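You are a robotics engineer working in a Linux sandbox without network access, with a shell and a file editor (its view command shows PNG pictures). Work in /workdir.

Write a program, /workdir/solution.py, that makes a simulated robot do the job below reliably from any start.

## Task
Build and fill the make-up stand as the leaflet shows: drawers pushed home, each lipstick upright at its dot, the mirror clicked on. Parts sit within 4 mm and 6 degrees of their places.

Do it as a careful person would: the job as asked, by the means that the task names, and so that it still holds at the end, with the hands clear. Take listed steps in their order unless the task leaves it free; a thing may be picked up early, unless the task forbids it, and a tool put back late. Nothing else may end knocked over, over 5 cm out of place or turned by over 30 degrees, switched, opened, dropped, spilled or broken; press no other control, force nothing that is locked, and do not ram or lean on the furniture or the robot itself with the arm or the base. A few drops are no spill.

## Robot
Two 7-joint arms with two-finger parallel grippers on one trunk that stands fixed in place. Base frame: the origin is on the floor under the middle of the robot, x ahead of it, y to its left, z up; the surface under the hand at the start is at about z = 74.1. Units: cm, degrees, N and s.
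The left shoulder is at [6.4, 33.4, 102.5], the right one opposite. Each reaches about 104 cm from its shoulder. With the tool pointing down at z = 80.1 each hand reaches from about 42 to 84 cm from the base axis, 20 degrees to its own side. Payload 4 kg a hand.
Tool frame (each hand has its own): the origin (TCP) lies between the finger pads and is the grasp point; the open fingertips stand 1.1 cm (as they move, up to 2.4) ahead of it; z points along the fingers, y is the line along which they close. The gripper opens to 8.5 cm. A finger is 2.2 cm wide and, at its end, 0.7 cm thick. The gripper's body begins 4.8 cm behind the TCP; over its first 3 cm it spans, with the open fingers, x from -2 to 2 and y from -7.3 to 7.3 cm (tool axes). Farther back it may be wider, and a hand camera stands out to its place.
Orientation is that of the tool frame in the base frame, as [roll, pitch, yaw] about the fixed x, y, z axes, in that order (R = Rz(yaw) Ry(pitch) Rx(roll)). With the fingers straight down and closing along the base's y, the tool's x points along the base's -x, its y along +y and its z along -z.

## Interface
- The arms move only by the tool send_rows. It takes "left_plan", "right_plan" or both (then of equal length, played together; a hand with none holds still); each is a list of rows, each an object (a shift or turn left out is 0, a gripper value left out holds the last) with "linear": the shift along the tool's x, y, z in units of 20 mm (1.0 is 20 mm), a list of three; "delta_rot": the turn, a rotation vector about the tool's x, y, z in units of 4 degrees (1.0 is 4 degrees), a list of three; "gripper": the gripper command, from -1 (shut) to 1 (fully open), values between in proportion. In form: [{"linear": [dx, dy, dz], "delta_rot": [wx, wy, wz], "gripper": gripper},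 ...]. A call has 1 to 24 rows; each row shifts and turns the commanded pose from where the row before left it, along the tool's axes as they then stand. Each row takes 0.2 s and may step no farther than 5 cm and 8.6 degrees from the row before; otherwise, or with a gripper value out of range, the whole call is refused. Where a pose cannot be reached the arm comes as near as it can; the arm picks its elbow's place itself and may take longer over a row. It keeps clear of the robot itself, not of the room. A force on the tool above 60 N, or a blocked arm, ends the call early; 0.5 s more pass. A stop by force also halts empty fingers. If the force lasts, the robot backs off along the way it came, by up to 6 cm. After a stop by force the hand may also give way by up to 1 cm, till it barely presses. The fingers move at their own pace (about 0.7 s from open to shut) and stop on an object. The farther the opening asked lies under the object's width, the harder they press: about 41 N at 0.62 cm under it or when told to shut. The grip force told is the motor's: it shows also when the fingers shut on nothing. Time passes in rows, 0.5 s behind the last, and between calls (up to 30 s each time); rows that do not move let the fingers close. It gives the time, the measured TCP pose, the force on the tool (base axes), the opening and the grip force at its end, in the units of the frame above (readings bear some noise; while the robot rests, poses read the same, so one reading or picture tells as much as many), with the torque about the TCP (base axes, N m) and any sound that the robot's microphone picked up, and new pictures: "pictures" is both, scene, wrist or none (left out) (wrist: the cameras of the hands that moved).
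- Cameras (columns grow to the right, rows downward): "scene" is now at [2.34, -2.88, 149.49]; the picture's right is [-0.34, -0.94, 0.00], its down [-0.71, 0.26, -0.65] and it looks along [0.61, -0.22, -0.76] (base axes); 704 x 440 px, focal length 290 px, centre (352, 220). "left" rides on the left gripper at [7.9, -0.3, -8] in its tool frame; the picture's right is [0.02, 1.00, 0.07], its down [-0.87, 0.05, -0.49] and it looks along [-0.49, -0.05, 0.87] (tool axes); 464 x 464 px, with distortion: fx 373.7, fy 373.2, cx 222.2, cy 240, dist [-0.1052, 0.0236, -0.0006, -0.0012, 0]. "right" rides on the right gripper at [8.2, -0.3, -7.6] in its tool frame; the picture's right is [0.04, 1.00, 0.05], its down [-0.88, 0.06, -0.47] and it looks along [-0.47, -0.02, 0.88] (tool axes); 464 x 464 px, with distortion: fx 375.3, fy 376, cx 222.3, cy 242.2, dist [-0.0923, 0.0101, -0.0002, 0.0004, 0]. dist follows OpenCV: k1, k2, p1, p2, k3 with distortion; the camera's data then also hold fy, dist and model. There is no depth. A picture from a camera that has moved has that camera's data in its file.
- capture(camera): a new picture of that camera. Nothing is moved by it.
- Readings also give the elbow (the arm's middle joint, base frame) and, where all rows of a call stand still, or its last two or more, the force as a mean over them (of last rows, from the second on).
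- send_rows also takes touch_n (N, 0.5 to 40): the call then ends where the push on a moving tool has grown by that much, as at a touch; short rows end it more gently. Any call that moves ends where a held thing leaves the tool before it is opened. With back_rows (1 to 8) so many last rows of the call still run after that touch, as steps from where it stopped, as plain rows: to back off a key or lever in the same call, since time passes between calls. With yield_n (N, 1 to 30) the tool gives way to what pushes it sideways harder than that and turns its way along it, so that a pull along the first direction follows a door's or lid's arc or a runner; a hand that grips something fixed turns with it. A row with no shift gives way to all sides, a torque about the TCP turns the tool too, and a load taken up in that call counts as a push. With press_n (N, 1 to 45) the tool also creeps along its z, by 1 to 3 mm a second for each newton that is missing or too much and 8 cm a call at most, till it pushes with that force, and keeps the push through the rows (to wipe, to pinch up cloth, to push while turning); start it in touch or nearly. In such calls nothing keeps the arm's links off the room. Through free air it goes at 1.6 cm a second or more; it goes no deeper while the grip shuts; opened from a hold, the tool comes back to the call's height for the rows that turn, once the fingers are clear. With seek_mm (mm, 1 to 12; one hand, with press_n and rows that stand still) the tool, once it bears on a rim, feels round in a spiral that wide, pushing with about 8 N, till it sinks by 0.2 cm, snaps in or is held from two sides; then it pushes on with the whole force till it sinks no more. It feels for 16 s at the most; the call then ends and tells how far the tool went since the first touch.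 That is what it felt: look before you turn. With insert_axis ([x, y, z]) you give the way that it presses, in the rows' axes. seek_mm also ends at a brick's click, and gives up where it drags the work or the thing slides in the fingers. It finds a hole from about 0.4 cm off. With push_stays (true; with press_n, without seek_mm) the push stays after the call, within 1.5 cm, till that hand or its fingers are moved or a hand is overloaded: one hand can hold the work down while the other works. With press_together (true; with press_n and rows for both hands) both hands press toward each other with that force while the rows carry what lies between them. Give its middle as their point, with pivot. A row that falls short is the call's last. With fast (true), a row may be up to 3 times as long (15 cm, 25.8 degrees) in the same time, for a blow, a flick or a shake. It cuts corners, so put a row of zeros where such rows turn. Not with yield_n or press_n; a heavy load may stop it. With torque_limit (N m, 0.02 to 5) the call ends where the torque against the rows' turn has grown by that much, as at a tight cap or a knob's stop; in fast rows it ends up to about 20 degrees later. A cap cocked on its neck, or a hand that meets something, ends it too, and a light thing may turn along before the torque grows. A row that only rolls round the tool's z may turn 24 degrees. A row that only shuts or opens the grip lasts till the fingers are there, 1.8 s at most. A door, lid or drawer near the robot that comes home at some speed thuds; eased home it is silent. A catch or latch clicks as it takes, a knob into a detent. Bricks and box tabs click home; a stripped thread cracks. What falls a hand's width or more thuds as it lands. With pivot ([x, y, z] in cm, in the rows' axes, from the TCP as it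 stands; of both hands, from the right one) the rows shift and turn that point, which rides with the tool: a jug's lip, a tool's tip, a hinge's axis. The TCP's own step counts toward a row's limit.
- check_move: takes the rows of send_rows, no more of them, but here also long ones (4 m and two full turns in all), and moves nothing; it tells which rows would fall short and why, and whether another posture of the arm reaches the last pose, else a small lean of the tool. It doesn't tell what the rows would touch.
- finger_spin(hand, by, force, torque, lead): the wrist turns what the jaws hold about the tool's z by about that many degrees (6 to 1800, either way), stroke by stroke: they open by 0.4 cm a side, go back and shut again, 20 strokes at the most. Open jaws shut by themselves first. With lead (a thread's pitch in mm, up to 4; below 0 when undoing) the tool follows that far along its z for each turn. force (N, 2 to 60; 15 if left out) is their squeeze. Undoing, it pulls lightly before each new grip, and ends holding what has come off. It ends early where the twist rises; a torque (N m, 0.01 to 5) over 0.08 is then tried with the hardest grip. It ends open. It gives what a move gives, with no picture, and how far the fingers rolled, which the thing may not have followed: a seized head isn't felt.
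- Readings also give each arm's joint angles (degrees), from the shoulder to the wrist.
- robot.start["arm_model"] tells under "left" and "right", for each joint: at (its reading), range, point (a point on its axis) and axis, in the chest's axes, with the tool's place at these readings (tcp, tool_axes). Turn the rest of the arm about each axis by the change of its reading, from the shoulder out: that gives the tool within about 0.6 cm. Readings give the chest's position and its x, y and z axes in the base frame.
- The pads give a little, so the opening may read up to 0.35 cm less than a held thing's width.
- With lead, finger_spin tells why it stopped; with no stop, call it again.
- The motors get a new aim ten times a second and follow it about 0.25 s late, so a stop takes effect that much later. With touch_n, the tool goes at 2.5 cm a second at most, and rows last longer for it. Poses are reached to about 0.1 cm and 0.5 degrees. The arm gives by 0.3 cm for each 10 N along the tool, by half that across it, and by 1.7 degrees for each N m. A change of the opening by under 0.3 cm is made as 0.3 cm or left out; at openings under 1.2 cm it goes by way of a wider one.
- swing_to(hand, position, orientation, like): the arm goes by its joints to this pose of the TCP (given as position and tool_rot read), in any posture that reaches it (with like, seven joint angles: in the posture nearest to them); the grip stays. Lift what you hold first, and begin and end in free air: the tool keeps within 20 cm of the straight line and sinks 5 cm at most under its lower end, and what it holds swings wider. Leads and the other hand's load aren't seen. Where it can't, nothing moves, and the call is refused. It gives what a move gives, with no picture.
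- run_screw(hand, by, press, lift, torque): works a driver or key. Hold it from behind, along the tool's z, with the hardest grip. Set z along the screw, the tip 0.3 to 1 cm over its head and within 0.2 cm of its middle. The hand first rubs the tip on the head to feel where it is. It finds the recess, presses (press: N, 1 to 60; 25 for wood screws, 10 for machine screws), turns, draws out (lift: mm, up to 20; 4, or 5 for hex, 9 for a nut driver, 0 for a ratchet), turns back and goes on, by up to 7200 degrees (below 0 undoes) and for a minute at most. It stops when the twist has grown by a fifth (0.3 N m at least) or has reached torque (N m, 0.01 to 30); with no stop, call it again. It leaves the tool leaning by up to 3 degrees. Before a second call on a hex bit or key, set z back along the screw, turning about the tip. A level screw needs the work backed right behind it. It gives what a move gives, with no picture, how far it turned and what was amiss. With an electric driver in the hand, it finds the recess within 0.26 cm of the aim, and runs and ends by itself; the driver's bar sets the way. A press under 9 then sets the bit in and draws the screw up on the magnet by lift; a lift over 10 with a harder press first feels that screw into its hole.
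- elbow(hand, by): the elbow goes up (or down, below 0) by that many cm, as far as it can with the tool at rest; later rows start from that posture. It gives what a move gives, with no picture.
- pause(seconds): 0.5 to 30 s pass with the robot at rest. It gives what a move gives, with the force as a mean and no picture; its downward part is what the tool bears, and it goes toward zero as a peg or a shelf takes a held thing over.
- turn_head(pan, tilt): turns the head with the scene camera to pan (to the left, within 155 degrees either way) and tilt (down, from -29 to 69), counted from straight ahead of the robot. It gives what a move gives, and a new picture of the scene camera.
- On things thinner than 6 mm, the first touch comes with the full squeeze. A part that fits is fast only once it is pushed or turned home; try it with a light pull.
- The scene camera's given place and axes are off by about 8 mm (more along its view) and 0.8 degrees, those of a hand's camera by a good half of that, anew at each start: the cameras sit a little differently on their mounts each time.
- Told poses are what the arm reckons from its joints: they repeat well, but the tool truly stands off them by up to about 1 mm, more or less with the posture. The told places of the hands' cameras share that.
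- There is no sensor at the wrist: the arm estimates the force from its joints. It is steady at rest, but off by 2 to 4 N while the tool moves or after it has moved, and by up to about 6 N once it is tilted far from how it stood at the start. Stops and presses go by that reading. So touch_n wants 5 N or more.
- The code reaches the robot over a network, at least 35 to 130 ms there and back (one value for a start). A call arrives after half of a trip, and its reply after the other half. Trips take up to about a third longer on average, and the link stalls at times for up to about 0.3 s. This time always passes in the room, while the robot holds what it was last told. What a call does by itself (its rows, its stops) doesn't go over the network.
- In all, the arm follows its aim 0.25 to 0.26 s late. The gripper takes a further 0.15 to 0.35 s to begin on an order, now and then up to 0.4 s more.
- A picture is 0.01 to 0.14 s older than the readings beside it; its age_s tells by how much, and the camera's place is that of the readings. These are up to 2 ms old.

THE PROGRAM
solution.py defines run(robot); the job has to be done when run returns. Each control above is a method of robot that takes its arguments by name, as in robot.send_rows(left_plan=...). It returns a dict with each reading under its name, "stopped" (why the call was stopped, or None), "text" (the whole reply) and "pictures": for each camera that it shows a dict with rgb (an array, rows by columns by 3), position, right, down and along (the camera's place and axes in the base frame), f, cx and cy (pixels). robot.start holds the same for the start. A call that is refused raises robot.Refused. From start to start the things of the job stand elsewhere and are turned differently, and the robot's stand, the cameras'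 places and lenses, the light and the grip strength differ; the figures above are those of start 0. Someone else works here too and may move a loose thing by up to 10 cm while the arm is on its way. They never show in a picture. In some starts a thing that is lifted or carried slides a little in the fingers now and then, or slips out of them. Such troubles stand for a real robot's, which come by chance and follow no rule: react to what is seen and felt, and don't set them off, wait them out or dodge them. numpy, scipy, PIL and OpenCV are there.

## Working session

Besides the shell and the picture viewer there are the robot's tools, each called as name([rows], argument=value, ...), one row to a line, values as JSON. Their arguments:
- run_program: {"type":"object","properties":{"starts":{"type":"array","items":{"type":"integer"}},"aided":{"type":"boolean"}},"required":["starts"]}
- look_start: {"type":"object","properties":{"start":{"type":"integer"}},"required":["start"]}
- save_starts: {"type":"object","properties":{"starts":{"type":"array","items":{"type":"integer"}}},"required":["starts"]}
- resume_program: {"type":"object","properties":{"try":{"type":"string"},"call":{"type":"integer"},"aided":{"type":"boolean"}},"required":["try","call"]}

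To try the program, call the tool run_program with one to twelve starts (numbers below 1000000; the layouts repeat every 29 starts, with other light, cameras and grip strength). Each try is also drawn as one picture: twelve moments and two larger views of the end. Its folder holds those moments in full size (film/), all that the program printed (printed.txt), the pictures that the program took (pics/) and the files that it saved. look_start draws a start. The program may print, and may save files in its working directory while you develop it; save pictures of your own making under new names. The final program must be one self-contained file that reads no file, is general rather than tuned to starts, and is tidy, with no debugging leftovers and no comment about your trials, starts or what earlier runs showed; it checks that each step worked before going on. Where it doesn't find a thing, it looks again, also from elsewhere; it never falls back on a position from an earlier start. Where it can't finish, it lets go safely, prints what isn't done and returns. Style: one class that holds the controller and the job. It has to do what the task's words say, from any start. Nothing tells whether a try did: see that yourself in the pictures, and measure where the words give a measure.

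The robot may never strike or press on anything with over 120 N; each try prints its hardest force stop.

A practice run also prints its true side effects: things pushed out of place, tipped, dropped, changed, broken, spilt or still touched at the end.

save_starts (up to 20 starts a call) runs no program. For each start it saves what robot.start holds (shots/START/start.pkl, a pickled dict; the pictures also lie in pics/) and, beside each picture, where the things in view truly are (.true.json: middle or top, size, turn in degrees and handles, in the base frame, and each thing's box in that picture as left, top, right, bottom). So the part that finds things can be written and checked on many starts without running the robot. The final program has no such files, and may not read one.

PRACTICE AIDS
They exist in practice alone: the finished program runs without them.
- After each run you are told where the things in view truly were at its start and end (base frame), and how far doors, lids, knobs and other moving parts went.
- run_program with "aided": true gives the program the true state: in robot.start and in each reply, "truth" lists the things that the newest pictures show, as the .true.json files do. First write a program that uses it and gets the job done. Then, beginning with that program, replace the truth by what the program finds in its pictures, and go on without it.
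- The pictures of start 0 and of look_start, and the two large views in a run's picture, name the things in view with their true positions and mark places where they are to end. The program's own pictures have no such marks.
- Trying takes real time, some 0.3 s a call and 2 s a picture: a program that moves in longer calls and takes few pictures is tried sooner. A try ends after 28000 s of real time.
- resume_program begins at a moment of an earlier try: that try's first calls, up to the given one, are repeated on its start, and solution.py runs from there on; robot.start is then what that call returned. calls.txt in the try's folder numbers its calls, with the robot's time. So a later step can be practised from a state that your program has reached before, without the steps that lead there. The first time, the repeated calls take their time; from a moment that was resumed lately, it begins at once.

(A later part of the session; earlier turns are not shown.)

View /workdir/v/a.jpg

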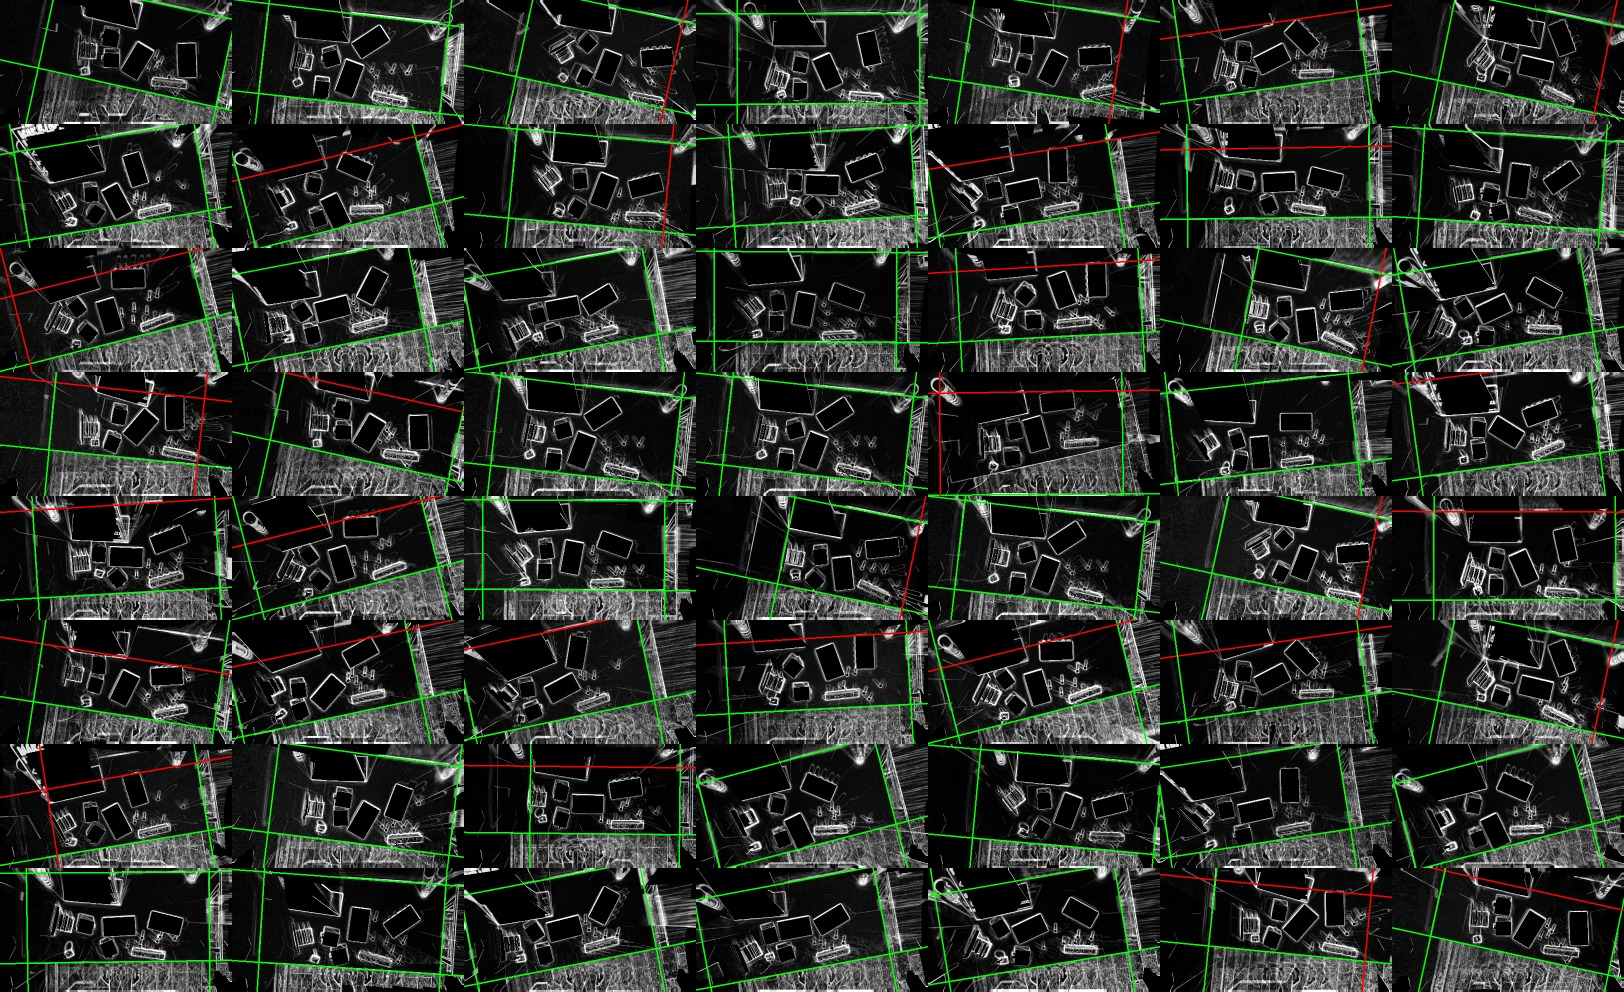

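```bash
cd /workdir && cat src/g_see.py && cat t_edge3.py && cat t_edge2.py | head -40
```

```text
    # ------------------------------------------------------------ looking

    def picture(self, hand):
        shot, mount = self.robot.capture(camera=hand)['pictures'][hand], self.mounts[hand]
        tools = {hand: told_camera(shot) @ inverse(mount.told), OTHER[hand]: self.tool(OTHER[hand])}
        return make_view(hand, shot, mount, tools, [thing('hand', hand_shape(self.opening(side)), pose(), side) for side in tools])

    def viewpoint(self, hand, points, distance, dislike, headroom):
        """The best tool pose from which to see the points, and its cost; dislike rates the lines of sight."""
        target, camera = points.mean(0), self.mounts[hand].told @ self.mounts[hand].pose
        obstacles, other = self.obstacles(), OTHER[hand]
        blockers = [(item.shape, self.where(item), -.1) for item in self.things]
        blockers.append((hand_shape(round(self.opening(other), 1)), self.tool(other), .3))
        tools = np.vstack([pose(target) @ GAZES @ shift(z=-distance - more) @ turn(X, -7) @ inverse(camera) for more in (0, 7, 16)])
        towards = apply(inverse(self.aims[hand] @ camera @ turn(X, 7)), target)
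        if angle_between(towards, Z) < 14 and norm(towards) > distance - 5:
            tools = np.vstack([tools, self.aims[hand][None]])
        eyes = (tools @ camera)[:, :3, 3]
        costs = self.strain(hand, tools, 10) + dislike(unit(target - eyes)) + .5 * abs(norm(target - eyes, axis=1) - distance)
        costs += 5 * np.maximum(self.height + headroom - tools[:, 2, 3], 0)
        costs += 4 * (norm(tools[:, :3, 3] - self.aims[hand][:3, 3], axis=1) > .1)
        best = np.inf, None
        for index in np.argsort(costs):
            if costs[index] >= best[0]:
                break
            if self.arm_gap(hand, [tools[index]]) > 6:
                cost = costs[index] + 25 * (1 - unhidden(eyes[index], points, blockers).mean())
                if cost < best[0] and self.clearance(hand_shape(WIDE_OPEN), [tools[index]], obstacles, 4) > 3.9:
                    best = cost, tools[index]
        return best

    def look_at(self, points, distance, dislike, hands=SIDES, headroom=0.):
        """A picture of the points by the free hand that sees them best, as a list of one view or none."""
        for _ in range(4):
            options = [(*self.viewpoint(hand, points, distance, dislike, headroom), hand) for hand in hands if not self.held(hand)]
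            cost, tool, hand = min(options, key=first_of)
            log('look_at', hand, cost)  #D
            if tool is None:
                break
            with contextlib.suppress(RuntimeError):
                if sum(apart(tool, self.aims[hand])) > .1:
                    self.travel(hand, tool)
                if self.opening(hand) < 8:
                    self.set_opening(hand, WIDE_OPEN)
                return [self.picture(hand)]
        return []

    def look_round(self, place, distance, count, hands=SIDES):
        """Pictures of a place from several sides, from above whatever may have come to stand there."""
        views = []

        def dislike(rays):
            return 20 * abs(rays[:, 2] + .85) + sum(30 * np.maximum(rays @ view.told[:3, 2] - .5, 0) for view in views)

        for _ in range(count):
            views += self.look_at(np.array([place]), distance, dislike, hands, TALLEST + 2)
        return views

    def sweep(self, skew=0):
        """Pictures of the whole table from above, by both hands at once."""
        columns = [((8, 0), (-52, -4)), ((28, 10), (-34, -3)), ((44, 20), (-12, 0))]
        views = []
        for x, lean, row in ((66, 36, columns), (51, 17, columns[::-1])):
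            for column in row:
                goals = {hand: shift(x, y, self.height + 38) @ turn(X, roll) @ turn(Z, -skew * SIDES[hand])
                         @ turn(Y, -lean) @ FINGERS_DOWN for hand, (y, roll) in zip(SIDES, column)}
                views += self.look_from(goals, WIDE_OPEN)
        return views

    def look_from(self, goals, opening):
        """Takes the free hands, high above the table, to their goals, and a picture with each."""
        paths, goals = {}, {hand: goal for hand, goal in goals.items() if not self.held(hand)}
        for hand, goal in goals.items():
            above = drawn_in(hand, shift(z=goal[2, 3] - self.aims[hand][2, 3]) @ self.aims[hand])
            paths[hand] = route(hand, self.joints(hand), [self.aims[hand], above], [goal])
        self.play(paths, opening)
        return [self.picture(hand) for hand in goals]

    # ------------------------------------------------------------ finding

    def resize(self, factor):
        self.scale *= factor
        for name, kind in self.kinds.items():
            rescale(kind.shape, 1 if name == 'leaflet' else factor)

    def spread(self, item, spread):
        """The spread of a thing's pose, without the turn that a round thing doesn't show."""
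        return np.array(spread, float) * [1, 1, 1, 1, 1, self.kinds[item.name].symmetry != ROUND]

    def overlaps(self, item, others):
        """Whether a thing would reach into one of the others, or lie in the leaflet's plane like a picture in it."""
        points = apply(self.where(item), item.shape.skin - .15 * item.shape.normals)
        for other in others:
            depth, share = (.8, .4) if other.name == 'leaflet' else (-.1, .08)
            local = apply(inverse(self.where(other)), points)
            if norm(local - other.shape.centre, axis=1).min() < other.shape.radius and (distance_to(other.shape, local) < depth).mean() > share:
                return True
        return False

    def likeliest(self, name, views, stances, near=None, height_doubt=.15, tilt_doubt=.5, on_top=False):
        """The best match in the views for a kind of thing, among the known things or on top of them, with its score."""
        kind, area, others = self.kinds[name], self.table, self.things
        if near is not None:
            area = area * (.2 * within(9, near) + .8 * within(18, near))
        layer = layer_maker(views, [item for item in others if not on_top or item.name in (name, 'leaflet')], self.height, self.table)

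        def offers(stance, sunk):
            period = 360 / kind.symmetry if stance[2, 2] > .99 else 360
            marks = marks_of(kind.shape, stance, sunk, on_top)
            for score, frame in proposals(marks, period, layer, area if area.any() else self.table):
                item = thing(name, kind.shape, shift(z=self.height) @ frame @ stance)
                item.sunk = sunk
                yield score, item

        best = -1., None
        ranked = heapq.merge(*itertools.starmap(offers, stances), key=lambda offer: -offer[0])
        for rank, (_, item) in enumerate(itertools.islice(ranked, 60)):
            upward = abs(item.pose[2, :3])
            shifts = (.25 + .05 * (kind.shape.high - kind.shape.low)) * (1 - upward) + height_doubt * upward
            spread = self.spread(item, np.r_[shifts, tilt_doubt * (1 - upward) + 3 * upward])
            if tilt_doubt > 2:
                fit(item, views, spread, others)
            elif kind.shape.radius < 5.5:
                adjust(sightings(views, [item], others), [(item, spread * [1, 1, 1, 1, 1, 4], item.pose)], (3, 2))
            result = fit(item, views, spread, others, wide=kind.shape.radius >= 5.5)
            score = result.support * result.amount / (result.amount + 8) * colour_match(item, views, others)
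            if score > best[0] and not self.overlaps(item, others):
                best = score, item
            if best[0] > FOUND + .1 * (rank < 19) and rank >= (6 if kind.symmetry == 1 else 1):
                break
        log('likeliest', name, best[0], rank, best[1] and best[1].pose[:3, 3])  #D
        return best

    def find(self, name, views, near=None, stances=None, enough=FOUND, perches=(), **options):
        """Finds a thing that isn't known yet, in one of the stances on the table or of the perches on other things.
        Where the views don't show it, more are taken and added to them."""
        kind = self.kinds[name]
        for attempt in range(6):
            score, item = self.likeliest(name, views, stances or [(kind.stance, kind.sunk)], near if attempt < 3 else None, **options)
            if perches and score < FOUND + .1:
                score, item = max((score, item), self.likeliest(name, views, perches, near, on_top=True, **options), key=first_of)
            if score > enough - .016 * attempt:
                self.things.append(item)
                return item
            place = near if near is not None and attempt == 0 else item and apply(item.pose, item.shape.centre)
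            if attempt in (2, 4) or place is None:
                self.park_both()
                views += self.sweep(30 * (3 - attempt))
            else:
                views += self.look_round(place, 22 + kind.shape.radius, 2)
        raise LookupError(f'the {name} is nowhere to be seen')

    def calibrate_on_fingers(self, hand, views):
        """Finds how a camera sits on its hand from where it shows the fingers."""
        mount, trials = self.mounts[hand], []
        for offset in (-.7, 0, .7):
            mount.pose = shift(y=offset)
            search(finger_sightings(views), mount, [.4, .3, .5, .1, .1, .4],
                   lambda seen: -leverage(seen, camera_of(seen.view, seen.subject)))
            fingers = finger_sightings(views)
            adjust(fingers, [(mount, np.full(6, .5), pose())])
            trials.append((support(fingers)[0], mount.pose))
        mount.pose = max(trials, key=first_of)[1]

    def calibrate(self, views, parts):
        """Fits the cameras' mounts, the kit's scale and the table's height to parts that stand on the table."""
        def scale_and_height(seen):
            outward = ((seen.world - seen.subject.pose[:3, 3]) * seen.gain).sum(1)
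            return np.c_[.03 * outward, seen.gain[:, 2]] * (seen.subject.hand is None)

        for tolerance in (5, 4, 3, 2, 1.5, 1, .8, .8):
            for part in parts:
                part.pose = levelled(part.pose, self.height)
            free = [(mount, np.full(6, .5), pose()) for mount in self.mounts.values()]
            free += [(view.error, .6 * ARM_ERROR, pose()) for view in views]
            free += [(part, np.array([1, 1, 0, 0, 0, 5.]), part.pose) for part in parts]
            step, _ = adjust(sightings(views, parts, self.things) + finger_sightings(views[:6]), free, (tolerance,),
                             scale_and_height, 2)
            self.resize(1 + .03 * step[-2])
            self.height += step[-1]
        log('calibrated', self.scale * 26.4, self.height, *[difference(pose(), m.pose) for m in self.mounts.values()], support(sightings(views, parts, self.things))[0], support(finger_sightings(views[:6]))[0])  #D

    def survey(self):
        """Calibrates the hand cameras and finds all parts and what stands in their way."""
        views = self.look_from({hand: shift(58, y, self.height + 38) @ turn(Y, -30) @ FINGERS_DOWN
                                for hand, y in zip(SIDES, (16, -30))}, 2.5) + self.sweep()
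        for hand, mount in self.mounts.items():
            own = [view for view in views if view.name == hand]
            self.calibrate_on_fingers(hand, own[:2])
            mount.table = table_colour(own, self.height)
        self.resize(.96 / self.scale)
        self.things = []
        self.table = table_area(views, self.height)
        large = ('base', 'deck', 'drawer', 'drawer')
        self.height = np.median([self.find(name, views, enough=.3, height_doubt=.8).pose[2, 3] for name in large])
        self.calibrate(views, self.things)
        self.things = []
        self.base, *_ = parts = [self.find(name, views) for name in large]
        self.find('leaflet', views)
        self.table &= within(REACH, shoulder('left')) | within(REACH, shoulder('right'))
        for hand, side in SIDES.items():
            self.parks[hand][1, 3] = side * max(44, side * self.base.pose[1, 3] + 42)
        for hand in SIDES:
            self.park(OTHER[hand])
            views += self.look_round(self.base.pose[:3, 3], 34, 3, [hand])
        self.calibrate(views, parts)
        rack = self.find('upright', views).pose[:3, 3] + 4 * Z
        for name in ('back panel', 'upright', 'upright'):
            self.find(name, views, rack)
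        for shade in SHADES:
            self.find(shade + ' lipstick', views)
        brushes = [self.find(name, views) for name in reversed(CUPS) for _ in CUPS[name]]
        self.find('mirror', views)
        self.find('post', views, np.mean([part.pose[:3, 3] for part in brushes], axis=0) + 5 * Z, enough=.35)
        self.map_table(views)
        log_survey(self, views)  #D

    def map_table(self, views):
        """Maps the holders, of which the rack is hidden by its panels, the area of the job, the usable table top,
        and the part of it where lost things are sought, which leaves out other people's."""
        layer = layer_maker(views, self.things, self.height, self.table)
        dark = cv2.morphologyEx(np.uint8(np.maximum(layer('dark', .4), layer('dark', 2.6)) > .55), cv2.MORPH_OPEN, np.ones((4, 4)))
        dark |= distance_map(np.vstack([apply(panel.pose, panel.shape.skin[norm(panel.shape.skin, axis=1) < 3.5])
                                        for panel in self.things if panel.name in PANELS])) < 1.4
        cells = GRID_ORIGIN + 2 * CELL * np.argwhere(dark[::2, ::2])
        cells = cells[KDTree([item.pose[:2, 3] for item in self.things if self.kinds[item.name].stance[2, 3]]).query(cells)[0] < 6]
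        self.holders = np.vstack([np.c_[cells, np.full(len(cells), self.height + z)] for z in (.9, 2.6)])
        points = self.obstacles()
        self.bounds = ConvexHull(np.vstack([points] + [(shoulder(hand), self.parks[hand][:3, 3]) for hand in SIDES])[:, :2]).equations
        outside = distance_map(points[points[:, 2] < self.height + 2])
        bare = cv2.morphologyEx(np.uint8(layer('table', 0) > .42), cv2.MORPH_CLOSE, np.ones((3, 3)))
        self.margins = CELL * cv2.distanceTransform((outside < 1.5) | bare & (outside < 11), cv2.DIST_L2, 3)
        foreign = cv2.morphologyEx(np.uint8(layer('table', 0) < .2), cv2.MORPH_OPEN, np.ones((7, 7))) & (outside > 10)
        self.table = (outside < 3) | (cv2.dilate(foreign, np.ones((5, 5))) == 0) & self.table & (outside < 25)
from t_edge2 import *
def rim_beyond(edges, points, bearing):
    out, along = turn(Z, bearing)[:2, :2].T
    reach = (points @ out).max() + np.arange(-1.5, 30, .2)
    grid = reach[:, None, None] * out + np.linspace((points @ along).min(), (points @ along).max(), 120)[:, None] * along
    profile = np.percentile(sample(edges, (grid - GRID_ORIGIN)[..., ::-1] / CELL), 50, axis=1)
    rise = profile[7:] - np.maximum.accumulate(profile)[:-7]
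    return rise.max(), bearing, reach[7 + rise.argmax()], reach[7 + rise.argmax()]-reach[0]-1.5
ims=[]
for f in sorted(glob.glob('w/edge_*.pkl')):
    run=f[7:-4]; p,V=load(run); E=np.float32(layer_maker(V,p.things,p.height)('edge',0)); P=p.obstacles(); P=P[P[:,2]<p.height+2,:2]
    front=max(rim_beyond(E,P,b) for b in np.arange(150,210,.2))
    sides=[front]+[max(rim_beyond(E,P,front[1]+k+d) for d in (-.4,0,.4)) for k in (90,180,270)]
    print(run,round(front[1],1),*[f'{s[0]:.2f}@{s[3]:.1f}' for s in sides])
    im=cv2.cvtColor(np.uint8(np.clip(380*E,0,255)),8)
    for s in sides:
        out,along=turn(Z,s[1])[:2,:2].T; a,b=[tuple(np.int32(((s[2]*out+k*along-GRID_ORIGIN)/CELL)[::-1]).tolist()) for k in (-150,150)]
        cv2.line(im,a,b,(0,255,0) if s[0]>.06 else (0,0,255),2)
    ims.append(cv2.resize(im[::-1,::-1],None,fx=.5,fy=.5,interpolation=cv2.INTER_AREA))
sheet(ims,7)
from t_find import *
def load(run):
    d,V=pickle.load(open(f'w/edge_{run}.pkl','rb')); p=StandBuilder.__new__(StandBuilder); p.__dict__.update(d)
    for v in V: v.smooth=v.smooth.astype(np.float32)
    return p,V
if __name__=='__main__':
  ims=[]
  for run in sys.argv[1:]:
    p,V=load(run); layer=layer_maker(V,p.things,p.height); im=plan_map(p); m=(p.margins>0)[::-1,::-1]; im[m&(im.sum(2)<=330)&(im[...,0]==im[...,2])]=(0,120,0)
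    ims+=[im]+[cv2.cvtColor(np.uint8(np.clip(255*k*layer(c,0),0,255))[::-1,::-1],8) for c,k in (('table',1),('edge',1.5))]
  sheet(ims,3)
```

```bash
cd /workdir && cat src/k_room.py && cat sub.py
```

```text
    # ------------------------------------------------------------ making room

    def floor_plan(self):
        """Points that cover, seen from above, the holders and each loose thing."""
        clouds = [(None, self.holders)] + [(item, apply(item.pose, item.shape.skin)) for item in self.loose()]
        return [(item, np.unique(np.round(points[:, :2] / .8) * .8, axis=0)) for item, points in clouds if len(points)]

    def in_the_way(self, floor_plan, frames, area, margin):
        """The things that come within the margin of an area of the stand, with the stand at any of the frames."""
        return [item for item, points in floor_plan if frames and plan_gaps(frames, points, area * self.scale).min() < margin]

    def reach_rating(self):
        """Returns a function that rates a pose of the stand by how hard the remaining work is to do there."""
        jobs = []  # for each, its choices: the tool's pose on the base at the end and on the way in, the costs to fetch and to pass on
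        for place in self.open_places():
            kind, parts, end, way_in = self.kinds[place.name], self.loose(place.name), place.on_base, shift(z=4)
            built = np.vstack([self.base.shape.skin] + [apply(other.on_base, self.kinds[other.name].shape.skin)
                                                        for other in excluding(self.places, [place]) if other.step <= place.step])
            if place.name == 'drawer':
                tools = [end @ push.frame for push in self.pushes if gap_to(hand_shape(0.), end @ push.frame, built, 1) > .4]
                jobs.append([(tool, shift(y=-6) @ tool, [0, 0], [0]) for tool in tools])
                end, way_in = end @ shift(y=-RELEASES[-1]), shift(y=RELEASES[-1] - DRAWN_OUT)
            usual = [grip for grip in kind.grips if grip.cost < 8 or place.name == 'deck']
            typical = {(tuple(grip.closing), round(grip.lean / 20), grip.flip): grip
                       for grip in sorted(usual, key=lambda grip: -grip.cost - abs(grip.lean) / 100)}
            jobs.append([])
            part, passing = parts[len(jobs) % len(parts)], [HANDOVER * (6 if place.name == 'deck' else 2)]
            efforts, ways = zip(*self.slides(part, self.obstacles(self.stand + [part])) if part.name == 'deck' else [(0, [part.pose])])
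            for grip in typical.values():
                take = [min([hold.cost + efforts[hold.place] for hold in self.holds(part, hand, np.array(ways)[:, -1], grip)],
                            default=100) for hand in SIDES]
                jobs[-1] += [(tool, way_in @ tool, take, passing) for tool in end @ kind.turns[::max(kind.symmetry // 8, 1)] @ grip.frame
                             if gap_to(hand_shape(round(grip.width + .5, 1)), tool, built, 1) > .15]
        ends, entries, takes, passings = map(np.array, zip(*sum(jobs, [])))
        firsts = np.cumsum([0] + [len(job) for job in jobs[:-1]])

        def rating(frame):
            puts = np.array([self.hold_costs(hand, frame @ np.vstack([ends, entries])).reshape(2, -1).max(0) for hand in SIDES]).T
            puts += puts ** 2 / 8
            direct = np.minimum.reduceat(takes + puts, firsts)
            passed = np.minimum.reduceat(takes + passings, firsts) + np.minimum.reduceat(puts, firsts)[:, ::-1]
            return np.minimum(np.minimum(direct, passed).min(1), 300).sum() / 2

        log('jobs', [len(job) for job in jobs])  #D
        return rating

    def plan_stand(self):
        """The way along which to slide the base to where both hands reach it well and the drawers have room in front."""
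        start, floor_plan, rating = levelled(self.base.pose, self.height), self.floor_plan(), self.reach_rating()
        corners = np.array([(x, y, 0) for x in FOOTPRINT[0] for y in FOOTPRINT[1]]) * self.scale * .95
        staying = [(item, points) for item, points in floor_plan if not item or item.name not in (*PANELS, 'deck')]
        tall = np.vstack([points for item, points in staying if item and item.shape.high[2] > 7.5])
        options = []
        for x, y, angle in itertools.product(range(-30, 13, 3), range(-21, 22, 3), range(-165, 166, 15)):
            count, end = int(np.ceil(np.hypot(x, y) / 2 + abs(angle) / 8)), shift(x, y) @ start @ turn(Z, angle)
            if count and not self.margins[cells_of(apply(end, corners))].all():
                continue
            in_front = self.in_the_way(staying, [end], FORECOURT, 1.3)
            if not all(map(self.movable, in_front)):
                continue
            way = [shift(x * t, y * t) @ start @ turn(Z, angle * t) for t in np.linspace(0, 1, count + 1)]
            blockers = self.in_the_way(floor_plan, way[1:], FOOTPRINT, 1.3)
            handles = (way @ self.stand[-1].place.seat)[1:, :2, 3]
            if all(map(self.movable, blockers)) and (norm(handles[:, None] - tall, axis=2) > 7.5).all():
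                crowding = max(7 - plan_gaps([end], tall, FORECOURT * self.scale).min(), 0) ** 2
                clearing = 12 * len(set(map(id, in_front + blockers))) + 15 * sum(item.name == 'drawer' for item in blockers)
                options.append((clearing + 20 * (count > 0) + .7 * count + crowding, way))
        best = np.inf, [start]
        for effort, way in sorted(options, key=first_of)[:1200]:
            if effort + 30 < best[0]:
                best = min(best, (effort + rating(way[-1]), way), key=first_of)
        log('stand', len(options), 'stay', rating(start), 'best', best[0], rating(best[1][-1]), start, best[1][-1])  #D
        return best[1]

    def movable(self, item):
        return bool(item) and item.name.endswith(('lipstick', 'drawer')) and not item.stays

    def free_spots(self, item, fall):
        """Poses of a thing, so tipped, on the free table, out of the stand's way and off its forecourt, and their costs."""
        others, stance = KDTree(np.vstack([points for other, points in self.floor_plan() if other is not item])), resting(item.shape, fall)
        outline, way = np.unique(np.round(apply(stance, item.shape.skin) * [1, 1, 0]), axis=0), self.way or [self.base.pose]
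        here, options = levelled(self.where(item), self.height), []
        angles = (0,) if self.kinds[item.name].symmetry == ROUND and fall[2, 2] > .9 else range(-180, 180, 45)
        for x, y in itertools.product(range(40, 96, 2), range(-60, 61, 2)):
            for angle in angles if others.query((x, y))[0] > 2.5 else ():
                spot = pose((x, y, self.height), here[:3, :3]) @ turn(Z, angle)
                points = apply(spot, outline)[:, :2]
                inland = self.margins[cells_of(points)].min()
                gap = inland > 1.5 and min(others.query(points)[0].min(), plan_gaps(way, points, FOOTPRINT * self.scale).min(),
                                           plan_gaps(way[-1:], points, FORECOURT * self.scale).min() + 3 * bool(item.hand))
                if gap > 1.8:
                    stretch = min(norm((spot[:3, 3] - shoulder(hand))[:2]) for hand in SIDES if item.hand != OTHER[hand])
                    options.append((spot @ stance, 30 / min(gap, 6) + .15 * apart(here, spot)[0] + .02 * abs(angle)
                                    + .6 * max(10 - inland, 0) + .5 * max(abs(stretch - 52) - 12, 0)))
        if not options:
            raise RuntimeError(f'there is no room for the {item.name}')
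        return zip(*sorted(options, key=lambda option: option[1])[:240:1 + min(len(options) // 60, 3)])

    def rests(self, item):
        """The turns with which a thing can rest on the table: standing, and else lying."""
        return [pose()] + [fall for fall in self.kinds[item.name].falls if abs(fall[2, 2]) < .1]

    def plan_aside(self, item):
        """A plan to put a thing on a free spot; if there is none, the thing stays for good."""
        item.stays = True
        for fall in self.rests(item)[:1 if item.pose[2, 2] > .9 else None]:
            spots, costs = self.free_spots(item, fall)
            plan = self.plan_carry(item, spots, lambda hold: costs[hold.place])
            if plan:
                log('ASIDE', item.name, plan.put.pose)  #D
                item.place, item.stays = None, False
                return plan
        raise RuntimeError(f'no hand can put the {item.name} aside')

    def set_down(self, item, put):
        hand = item.hand
        self.travel(hand, shift(z=HOVER + .5) @ put.pose @ inverse(item.pose))
        self.check_held(item)
        self.measure_in_hand(self.both_views(hand, item), item)
        if self.lower(item, shift(z=-.6) @ put.pose, .9, 6) < .3 and not self.state['stopped']:
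            raise RuntimeError(f'there is no table under the {item.name}')
        self.let_go(hand, put.opening)
        item.pose, item.sunk = put.pose, 0.

    def ways_out(self, item, points):
        """The level shifts that take a thing past the others to where the hands get at it better, each with its gain."""
        def merit(outline):
            stretch = min(norm(outline.mean(0) - shoulder(hand)[:2]) for hand in SIDES)
            inland = np.minimum(self.margins[cells_of(outline)], 5)
            return 6 * np.minimum(others.query(outline)[0], 5).mean() + 5 * inland.mean() - 1.5 * max(abs(stretch - 52) - 12, 0)

        others, here = KDTree(points[:, :2]), apply(item.pose, spread_out(item.shape.skin, 40))[:, :2]
        lengthwise = heading(item.pose[:, np.argmax(item.shape.high - item.shape.low)])
        for bearing in range(0, 360, 15):
            push = NUDGE * turn(Z, lengthwise + bearing)[:3, 0]
            gaps = [gap_to(item.shape, pose(share * push + .4 * Z) @ item.pose, points, .3) for share in np.linspace(0, 1.2, 16)]
            gain = merit(here + push[:2]) - merit(here)
            if min(gaps) > gaps[0] - .15 and gain > -3:
                yield push, gain

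    def ways_off(self, item):
        """The level shifts that take the stand away from a thing that lies beside it, each with its gain."""
        def merit(frame):
            stretch = max(abs(norm((frame[:3, 3] - shoulder(hand))[:2]) - 60) for hand in SIDES)
            return 6 * np.minimum(plan_gaps([frame], outline, FOOTPRINT * self.scale), 5).mean() - max(stretch - 5, 0)

        start, outline = levelled(self.base.pose, self.height), apply(item.pose, item.shape.skin)[:, :2]
        corners = .9 * self.base.shape.corners.reshape(-1, 3)
        for bearing in range(0, 360, 90):
            push = 1.4 * NUDGE * (start @ turn(Z, bearing))[:3, 0]
            way = [pose(share * push) @ start for share in (.4, 1)]
            gain = merit(way[-1]) - merit(start) - 8
            if gain > 0 and self.margins[cells_of(apply(way[-1], corners))].all() and not self.in_the_way(self.floor_plan(), way, FOOTPRINT, .5):
                yield push, gain

    def plan_nudge(self, item):
        """How to get a thing into the open: what to push, it or the stand, the hand, the first pose of its shut fingers and
        the shift; None if there is no way."""
        fingers, (x, y, z), options = hand_shape(0.), apply(item.pose, item.shape.centre), []
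        tips = [turn(X, lean) @ turn(Y, pitch) @ FINGERS_DOWN @ turn(Z, roll) @ shift(z=-fingertip(0))
                for lean, pitch, roll in itertools.product(range(-40, 41, 20), range(-40, 41, 20), range(0, 360, 90))]
        tips = [shift(z=-apply(tip, fingers.corners)[..., 2].min()) @ tip for tip in tips]
        pokes = [([item], (x, y, height), push, gain - 3 * (height - z)) for push, gain in self.ways_out(item, self.obstacles([item]))
                 for height in (max(z - .25, self.height + .15), apply(item.pose, item.shape.skin)[:, 2].max() - .45)]
        pokes += [(self.stand, self.base.pose[:3, 3] + height * Z, push, gain) for push, gain in self.ways_off(item) for height in (.5, 2.4)]
        for (moved, aim, push, gain), hand in itertools.product(pokes, SIDES):
            tools = pose(aim) @ turn(Z, heading(push)) @ tips
            options += [(cost - gain, moved, hand, tool, push) for cost, tool in zip(self.hold_costs(hand, tools), tools) if cost < np.inf]
        for _, moved, hand, tool, push in sorted(options, key=first_of):
            points, own = self.obstacles(moved), np.vstack([apply(part.pose, part.shape.skin) for part in moved])
            while min(gap_to(fingers, tool @ shift(z=-back), own, 1) for back in (0, 3)) < .8:
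                tool = pose(-.4 * unit(push)) @ tool
            way = np.array([pose(share * push) @ tool @ shift(z=-back) for share in np.linspace(0, 1, 6) for back in (0, 3)])
            catches = gap_to(fingers, pose(2.1 * unit(push) + .2 * Z) @ tool, own, 1) < 0
            upsets = moved is self.stand and gap_to(fingers, pose(1.8 * unit(push)) @ tool, own[own[:, 2] > tool[2, 3]], 1) < 0
            if (catches and not upsets and max(self.hold_costs(hand, way)) < 25
                    and all(self.clearance(fingers, [stop], points, 1) > .12 for stop in way)):
                log('NUDGE', moved[0].name, hand, _, tool, push)  #D
                return moved, hand, tool, push
        return None

    def nudge(self, moved, hand, tool, push):
        self.set_opening(hand, 0)
        self.travel(hand, tool @ shift(z=-STAND_OFF), [tool, pose(push) @ tool])
        lead = self.steer(hand, tool @ shift(z=-2), 2 * Z, .1)
        self.move(hand, tool @ lead, step=.4, touch_n=9)
        self.move(hand, pose(push) @ self.aims[hand], step=.4, touch_n=25 if moved is self.stand else 9)
        for item in moved:
            item.pose = pose((self.tool(hand) - tool)[:3, 3] * [.87, .87, 0]) @ item.pose
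        self.move(hand, pose(-.1 * push) @ self.aims[hand], pose(-.1 * push) @ self.aims[hand] @ shift(z=-STAND_OFF))

    def slides(self, deck, points):
        """The ways along which the deck can slide over the table past the points, each with its cost."""
        start, corners = levelled(deck.pose, deck.pose[2, 3]), deck.shape.corners.reshape(-1, 3)
        points = np.unique(np.round(2 * points[:, :2]) / 2, axis=0)
        for x, y, angle in itertools.product(range(-18, 1, 3), range(-15, 16, 3), range(-60, 61, 15)):
            way = [shift(x * t, y * t) @ start @ turn(Z, angle * t) for t in np.linspace(0, 1, 9)]
            inland = [self.margins[cells_of(apply(end, corners))].min() for end in (start, way[-1])]
            gaps = plan_gaps(way, points, FOOTPRINT * self.scale).min(1)
            if inland[1] >= min(inland[0], 2) and gaps.min() >= min(gaps[0], 1.8):
                yield .2 * np.hypot(x, y) + .04 * abs(angle), way

    def plan_pull(self, deck, hold):
        """The way along which a hold slides the deck to where one hand can carry it by its middle, or None.
        Held off its middle, it may swing down in the fingers."""
        def cost(effort, way):
            return effort + min((self.hold_costs(hand, way[-1] @ middles) + puts[hand]).min() for hand in SIDES)

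        middles = np.array([grip.frame for grip in self.kinds['deck'].grips if norm(grip.point[:2]) < 1])
        puts, points = {hand: self.hold_costs(hand, seat_of(deck.place) @ middles) for hand in SIDES}, self.obstacles([deck])
        for effort, way in sorted(self.slides(deck, points), key=lambda slide: cost(*slide)):
            if not effort or cost(effort, way) > 30:
                break
            tools = way @ hold.grip.frame
            if self.hold_costs(hold.hand, tools).max() < 25 and self.clearance(hand_shape(hold.opening), tools, points, 1.5) > 1:
                log('PULL', cost(effort, way), difference(way[0], way[-1]))  #D
                return way
        return None

    def pull(self, deck, hold, way):
        self.grasp(deck, hold)
        tools = way @ inverse(way[0]) @ self.aims[hold.hand]
        if self.arm_gap(hold.hand, tools) < 5:
            self.park(OTHER[hold.hand])
        self.move(hold.hand, *tools, step=.5, touch_n=15)
        self.let_go(hold.hand, hold.opening)

    def plan_drag(self):
        """The hold on an upright by which the base can be slid farthest along its way, or None."""
        points, best = self.obstacles(self.stand), None
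        frames = np.array(self.way) @ inverse(self.base.pose)
        for upright, hand, grip in itertools.product(self.stand[1:], SIDES, self.kinds['upright'].grips):
            for hold in self.holds(upright, hand, [upright.pose], grip) if grip.point[2] == DEEP_GRIP and abs(grip.lean) < 45 else ():
                tools = frames @ hold.pose @ grip.frame
                costs, rolls = self.hold_costs(hand, tools), np.unwrap(posture(hand, tools)[:, 6], period=360)
                free = [self.clearance(hand_shape(3.), [tool], points, 1) > .5 for tool in tools]
                hold.count = np.argmin(np.r_[(costs < 14) & (abs(rolls) < 180) & free, False])
                hold.cost += 10 * (len(frames) - hold.count) + costs[:hold.count].max(initial=0)
                if hold.count > 1 and (not best or hold.cost < best.cost):
                    best, hold.opening, hold.part = hold, 3., upright
        return best

    def drag(self, hold):
        """Slides the base by an upright that sits in it, as far along its way as one grip goes.
        If the upright comes out of its slot, it stays in the hand to be put in again."""
        log('DRAG', hold.hand, hold.grip.lean, hold.count, len(self.way))  #D
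        part, hand, way = hold.part, hold.hand, self.way
        self.approach(part, hold)
        self.grasp(part, hold)
        self.take_out(part)
        self.plan, self.way = Record(part=part, take=hold, put=hold, failures=0), None
        tools, start = list(np.array(way[:hold.count]) @ inverse(self.base.pose) @ self.aims[hand]), self.tool(hand)
        if self.arm_gap(hand, tools) < 5:
            self.park(OTHER[hand])
        self.play({hand: [nudged(first, difference(first, second) * t) for first, second in zip(tools, tools[1:])
                          for t in (.25, .5, .75, 1)]}, touch_n=20)
        self.shift_stand(levelled(self.tool(hand) @ inverse(start) @ self.base.pose, self.height) @ inverse(self.base.pose))
        self.measure_at_stand(self.both_views(hand, self.base), [part], [self.in_hand_spread(part)], 3)
        if self.seated(part):
            self.let_go(hand, hold.opening)
            self.put_in(part)
        else:
            self.move(hand, shift(z=3) @ self.aims[hand], step=.8)
        if apart(self.base.pose, way[hold.count - 1])[0] < 1.5:
            self.way = way[hold.count - 1:]
def sub(f,a,b,n=1):
    f='/workdir/'+f if '.' in f else __import__('glob').glob(f'/workdir/src/{f}_*.py')[0]
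    s=open(f).read(); assert s.count(a)==n or (n==0 and a in s),(f,s.count(a),a); open(f,'w').write(s.replace(a,b))
def redef(f,name,text):
    """replace a function or method by name"""
    import re,glob
    f=glob.glob(f'/workdir/src/{f}_*.py')[0]; L=open(f).read().split('\n')
    i=[k for k,l in enumerate(L) if re.match(r'( {4})?def '+name+r'\(',l)]; assert len(i)==1,(name,i); i=i[0]
    ind=len(L[i])-len(L[i].lstrip()); j=i+1
    while j<len(L) and (not L[j].strip() or len(L[j])-len(L[j].lstrip())>ind): j+=1
    while not L[j-1].strip(): j-=1
    new=text.strip('\n').split('\n') if text.strip() else []
    if not new:
        while j<len(L) and not L[j].strip(): j+=1
    open(f,'w').write('\n'.join(L[:i]+new+L[j:]))
```

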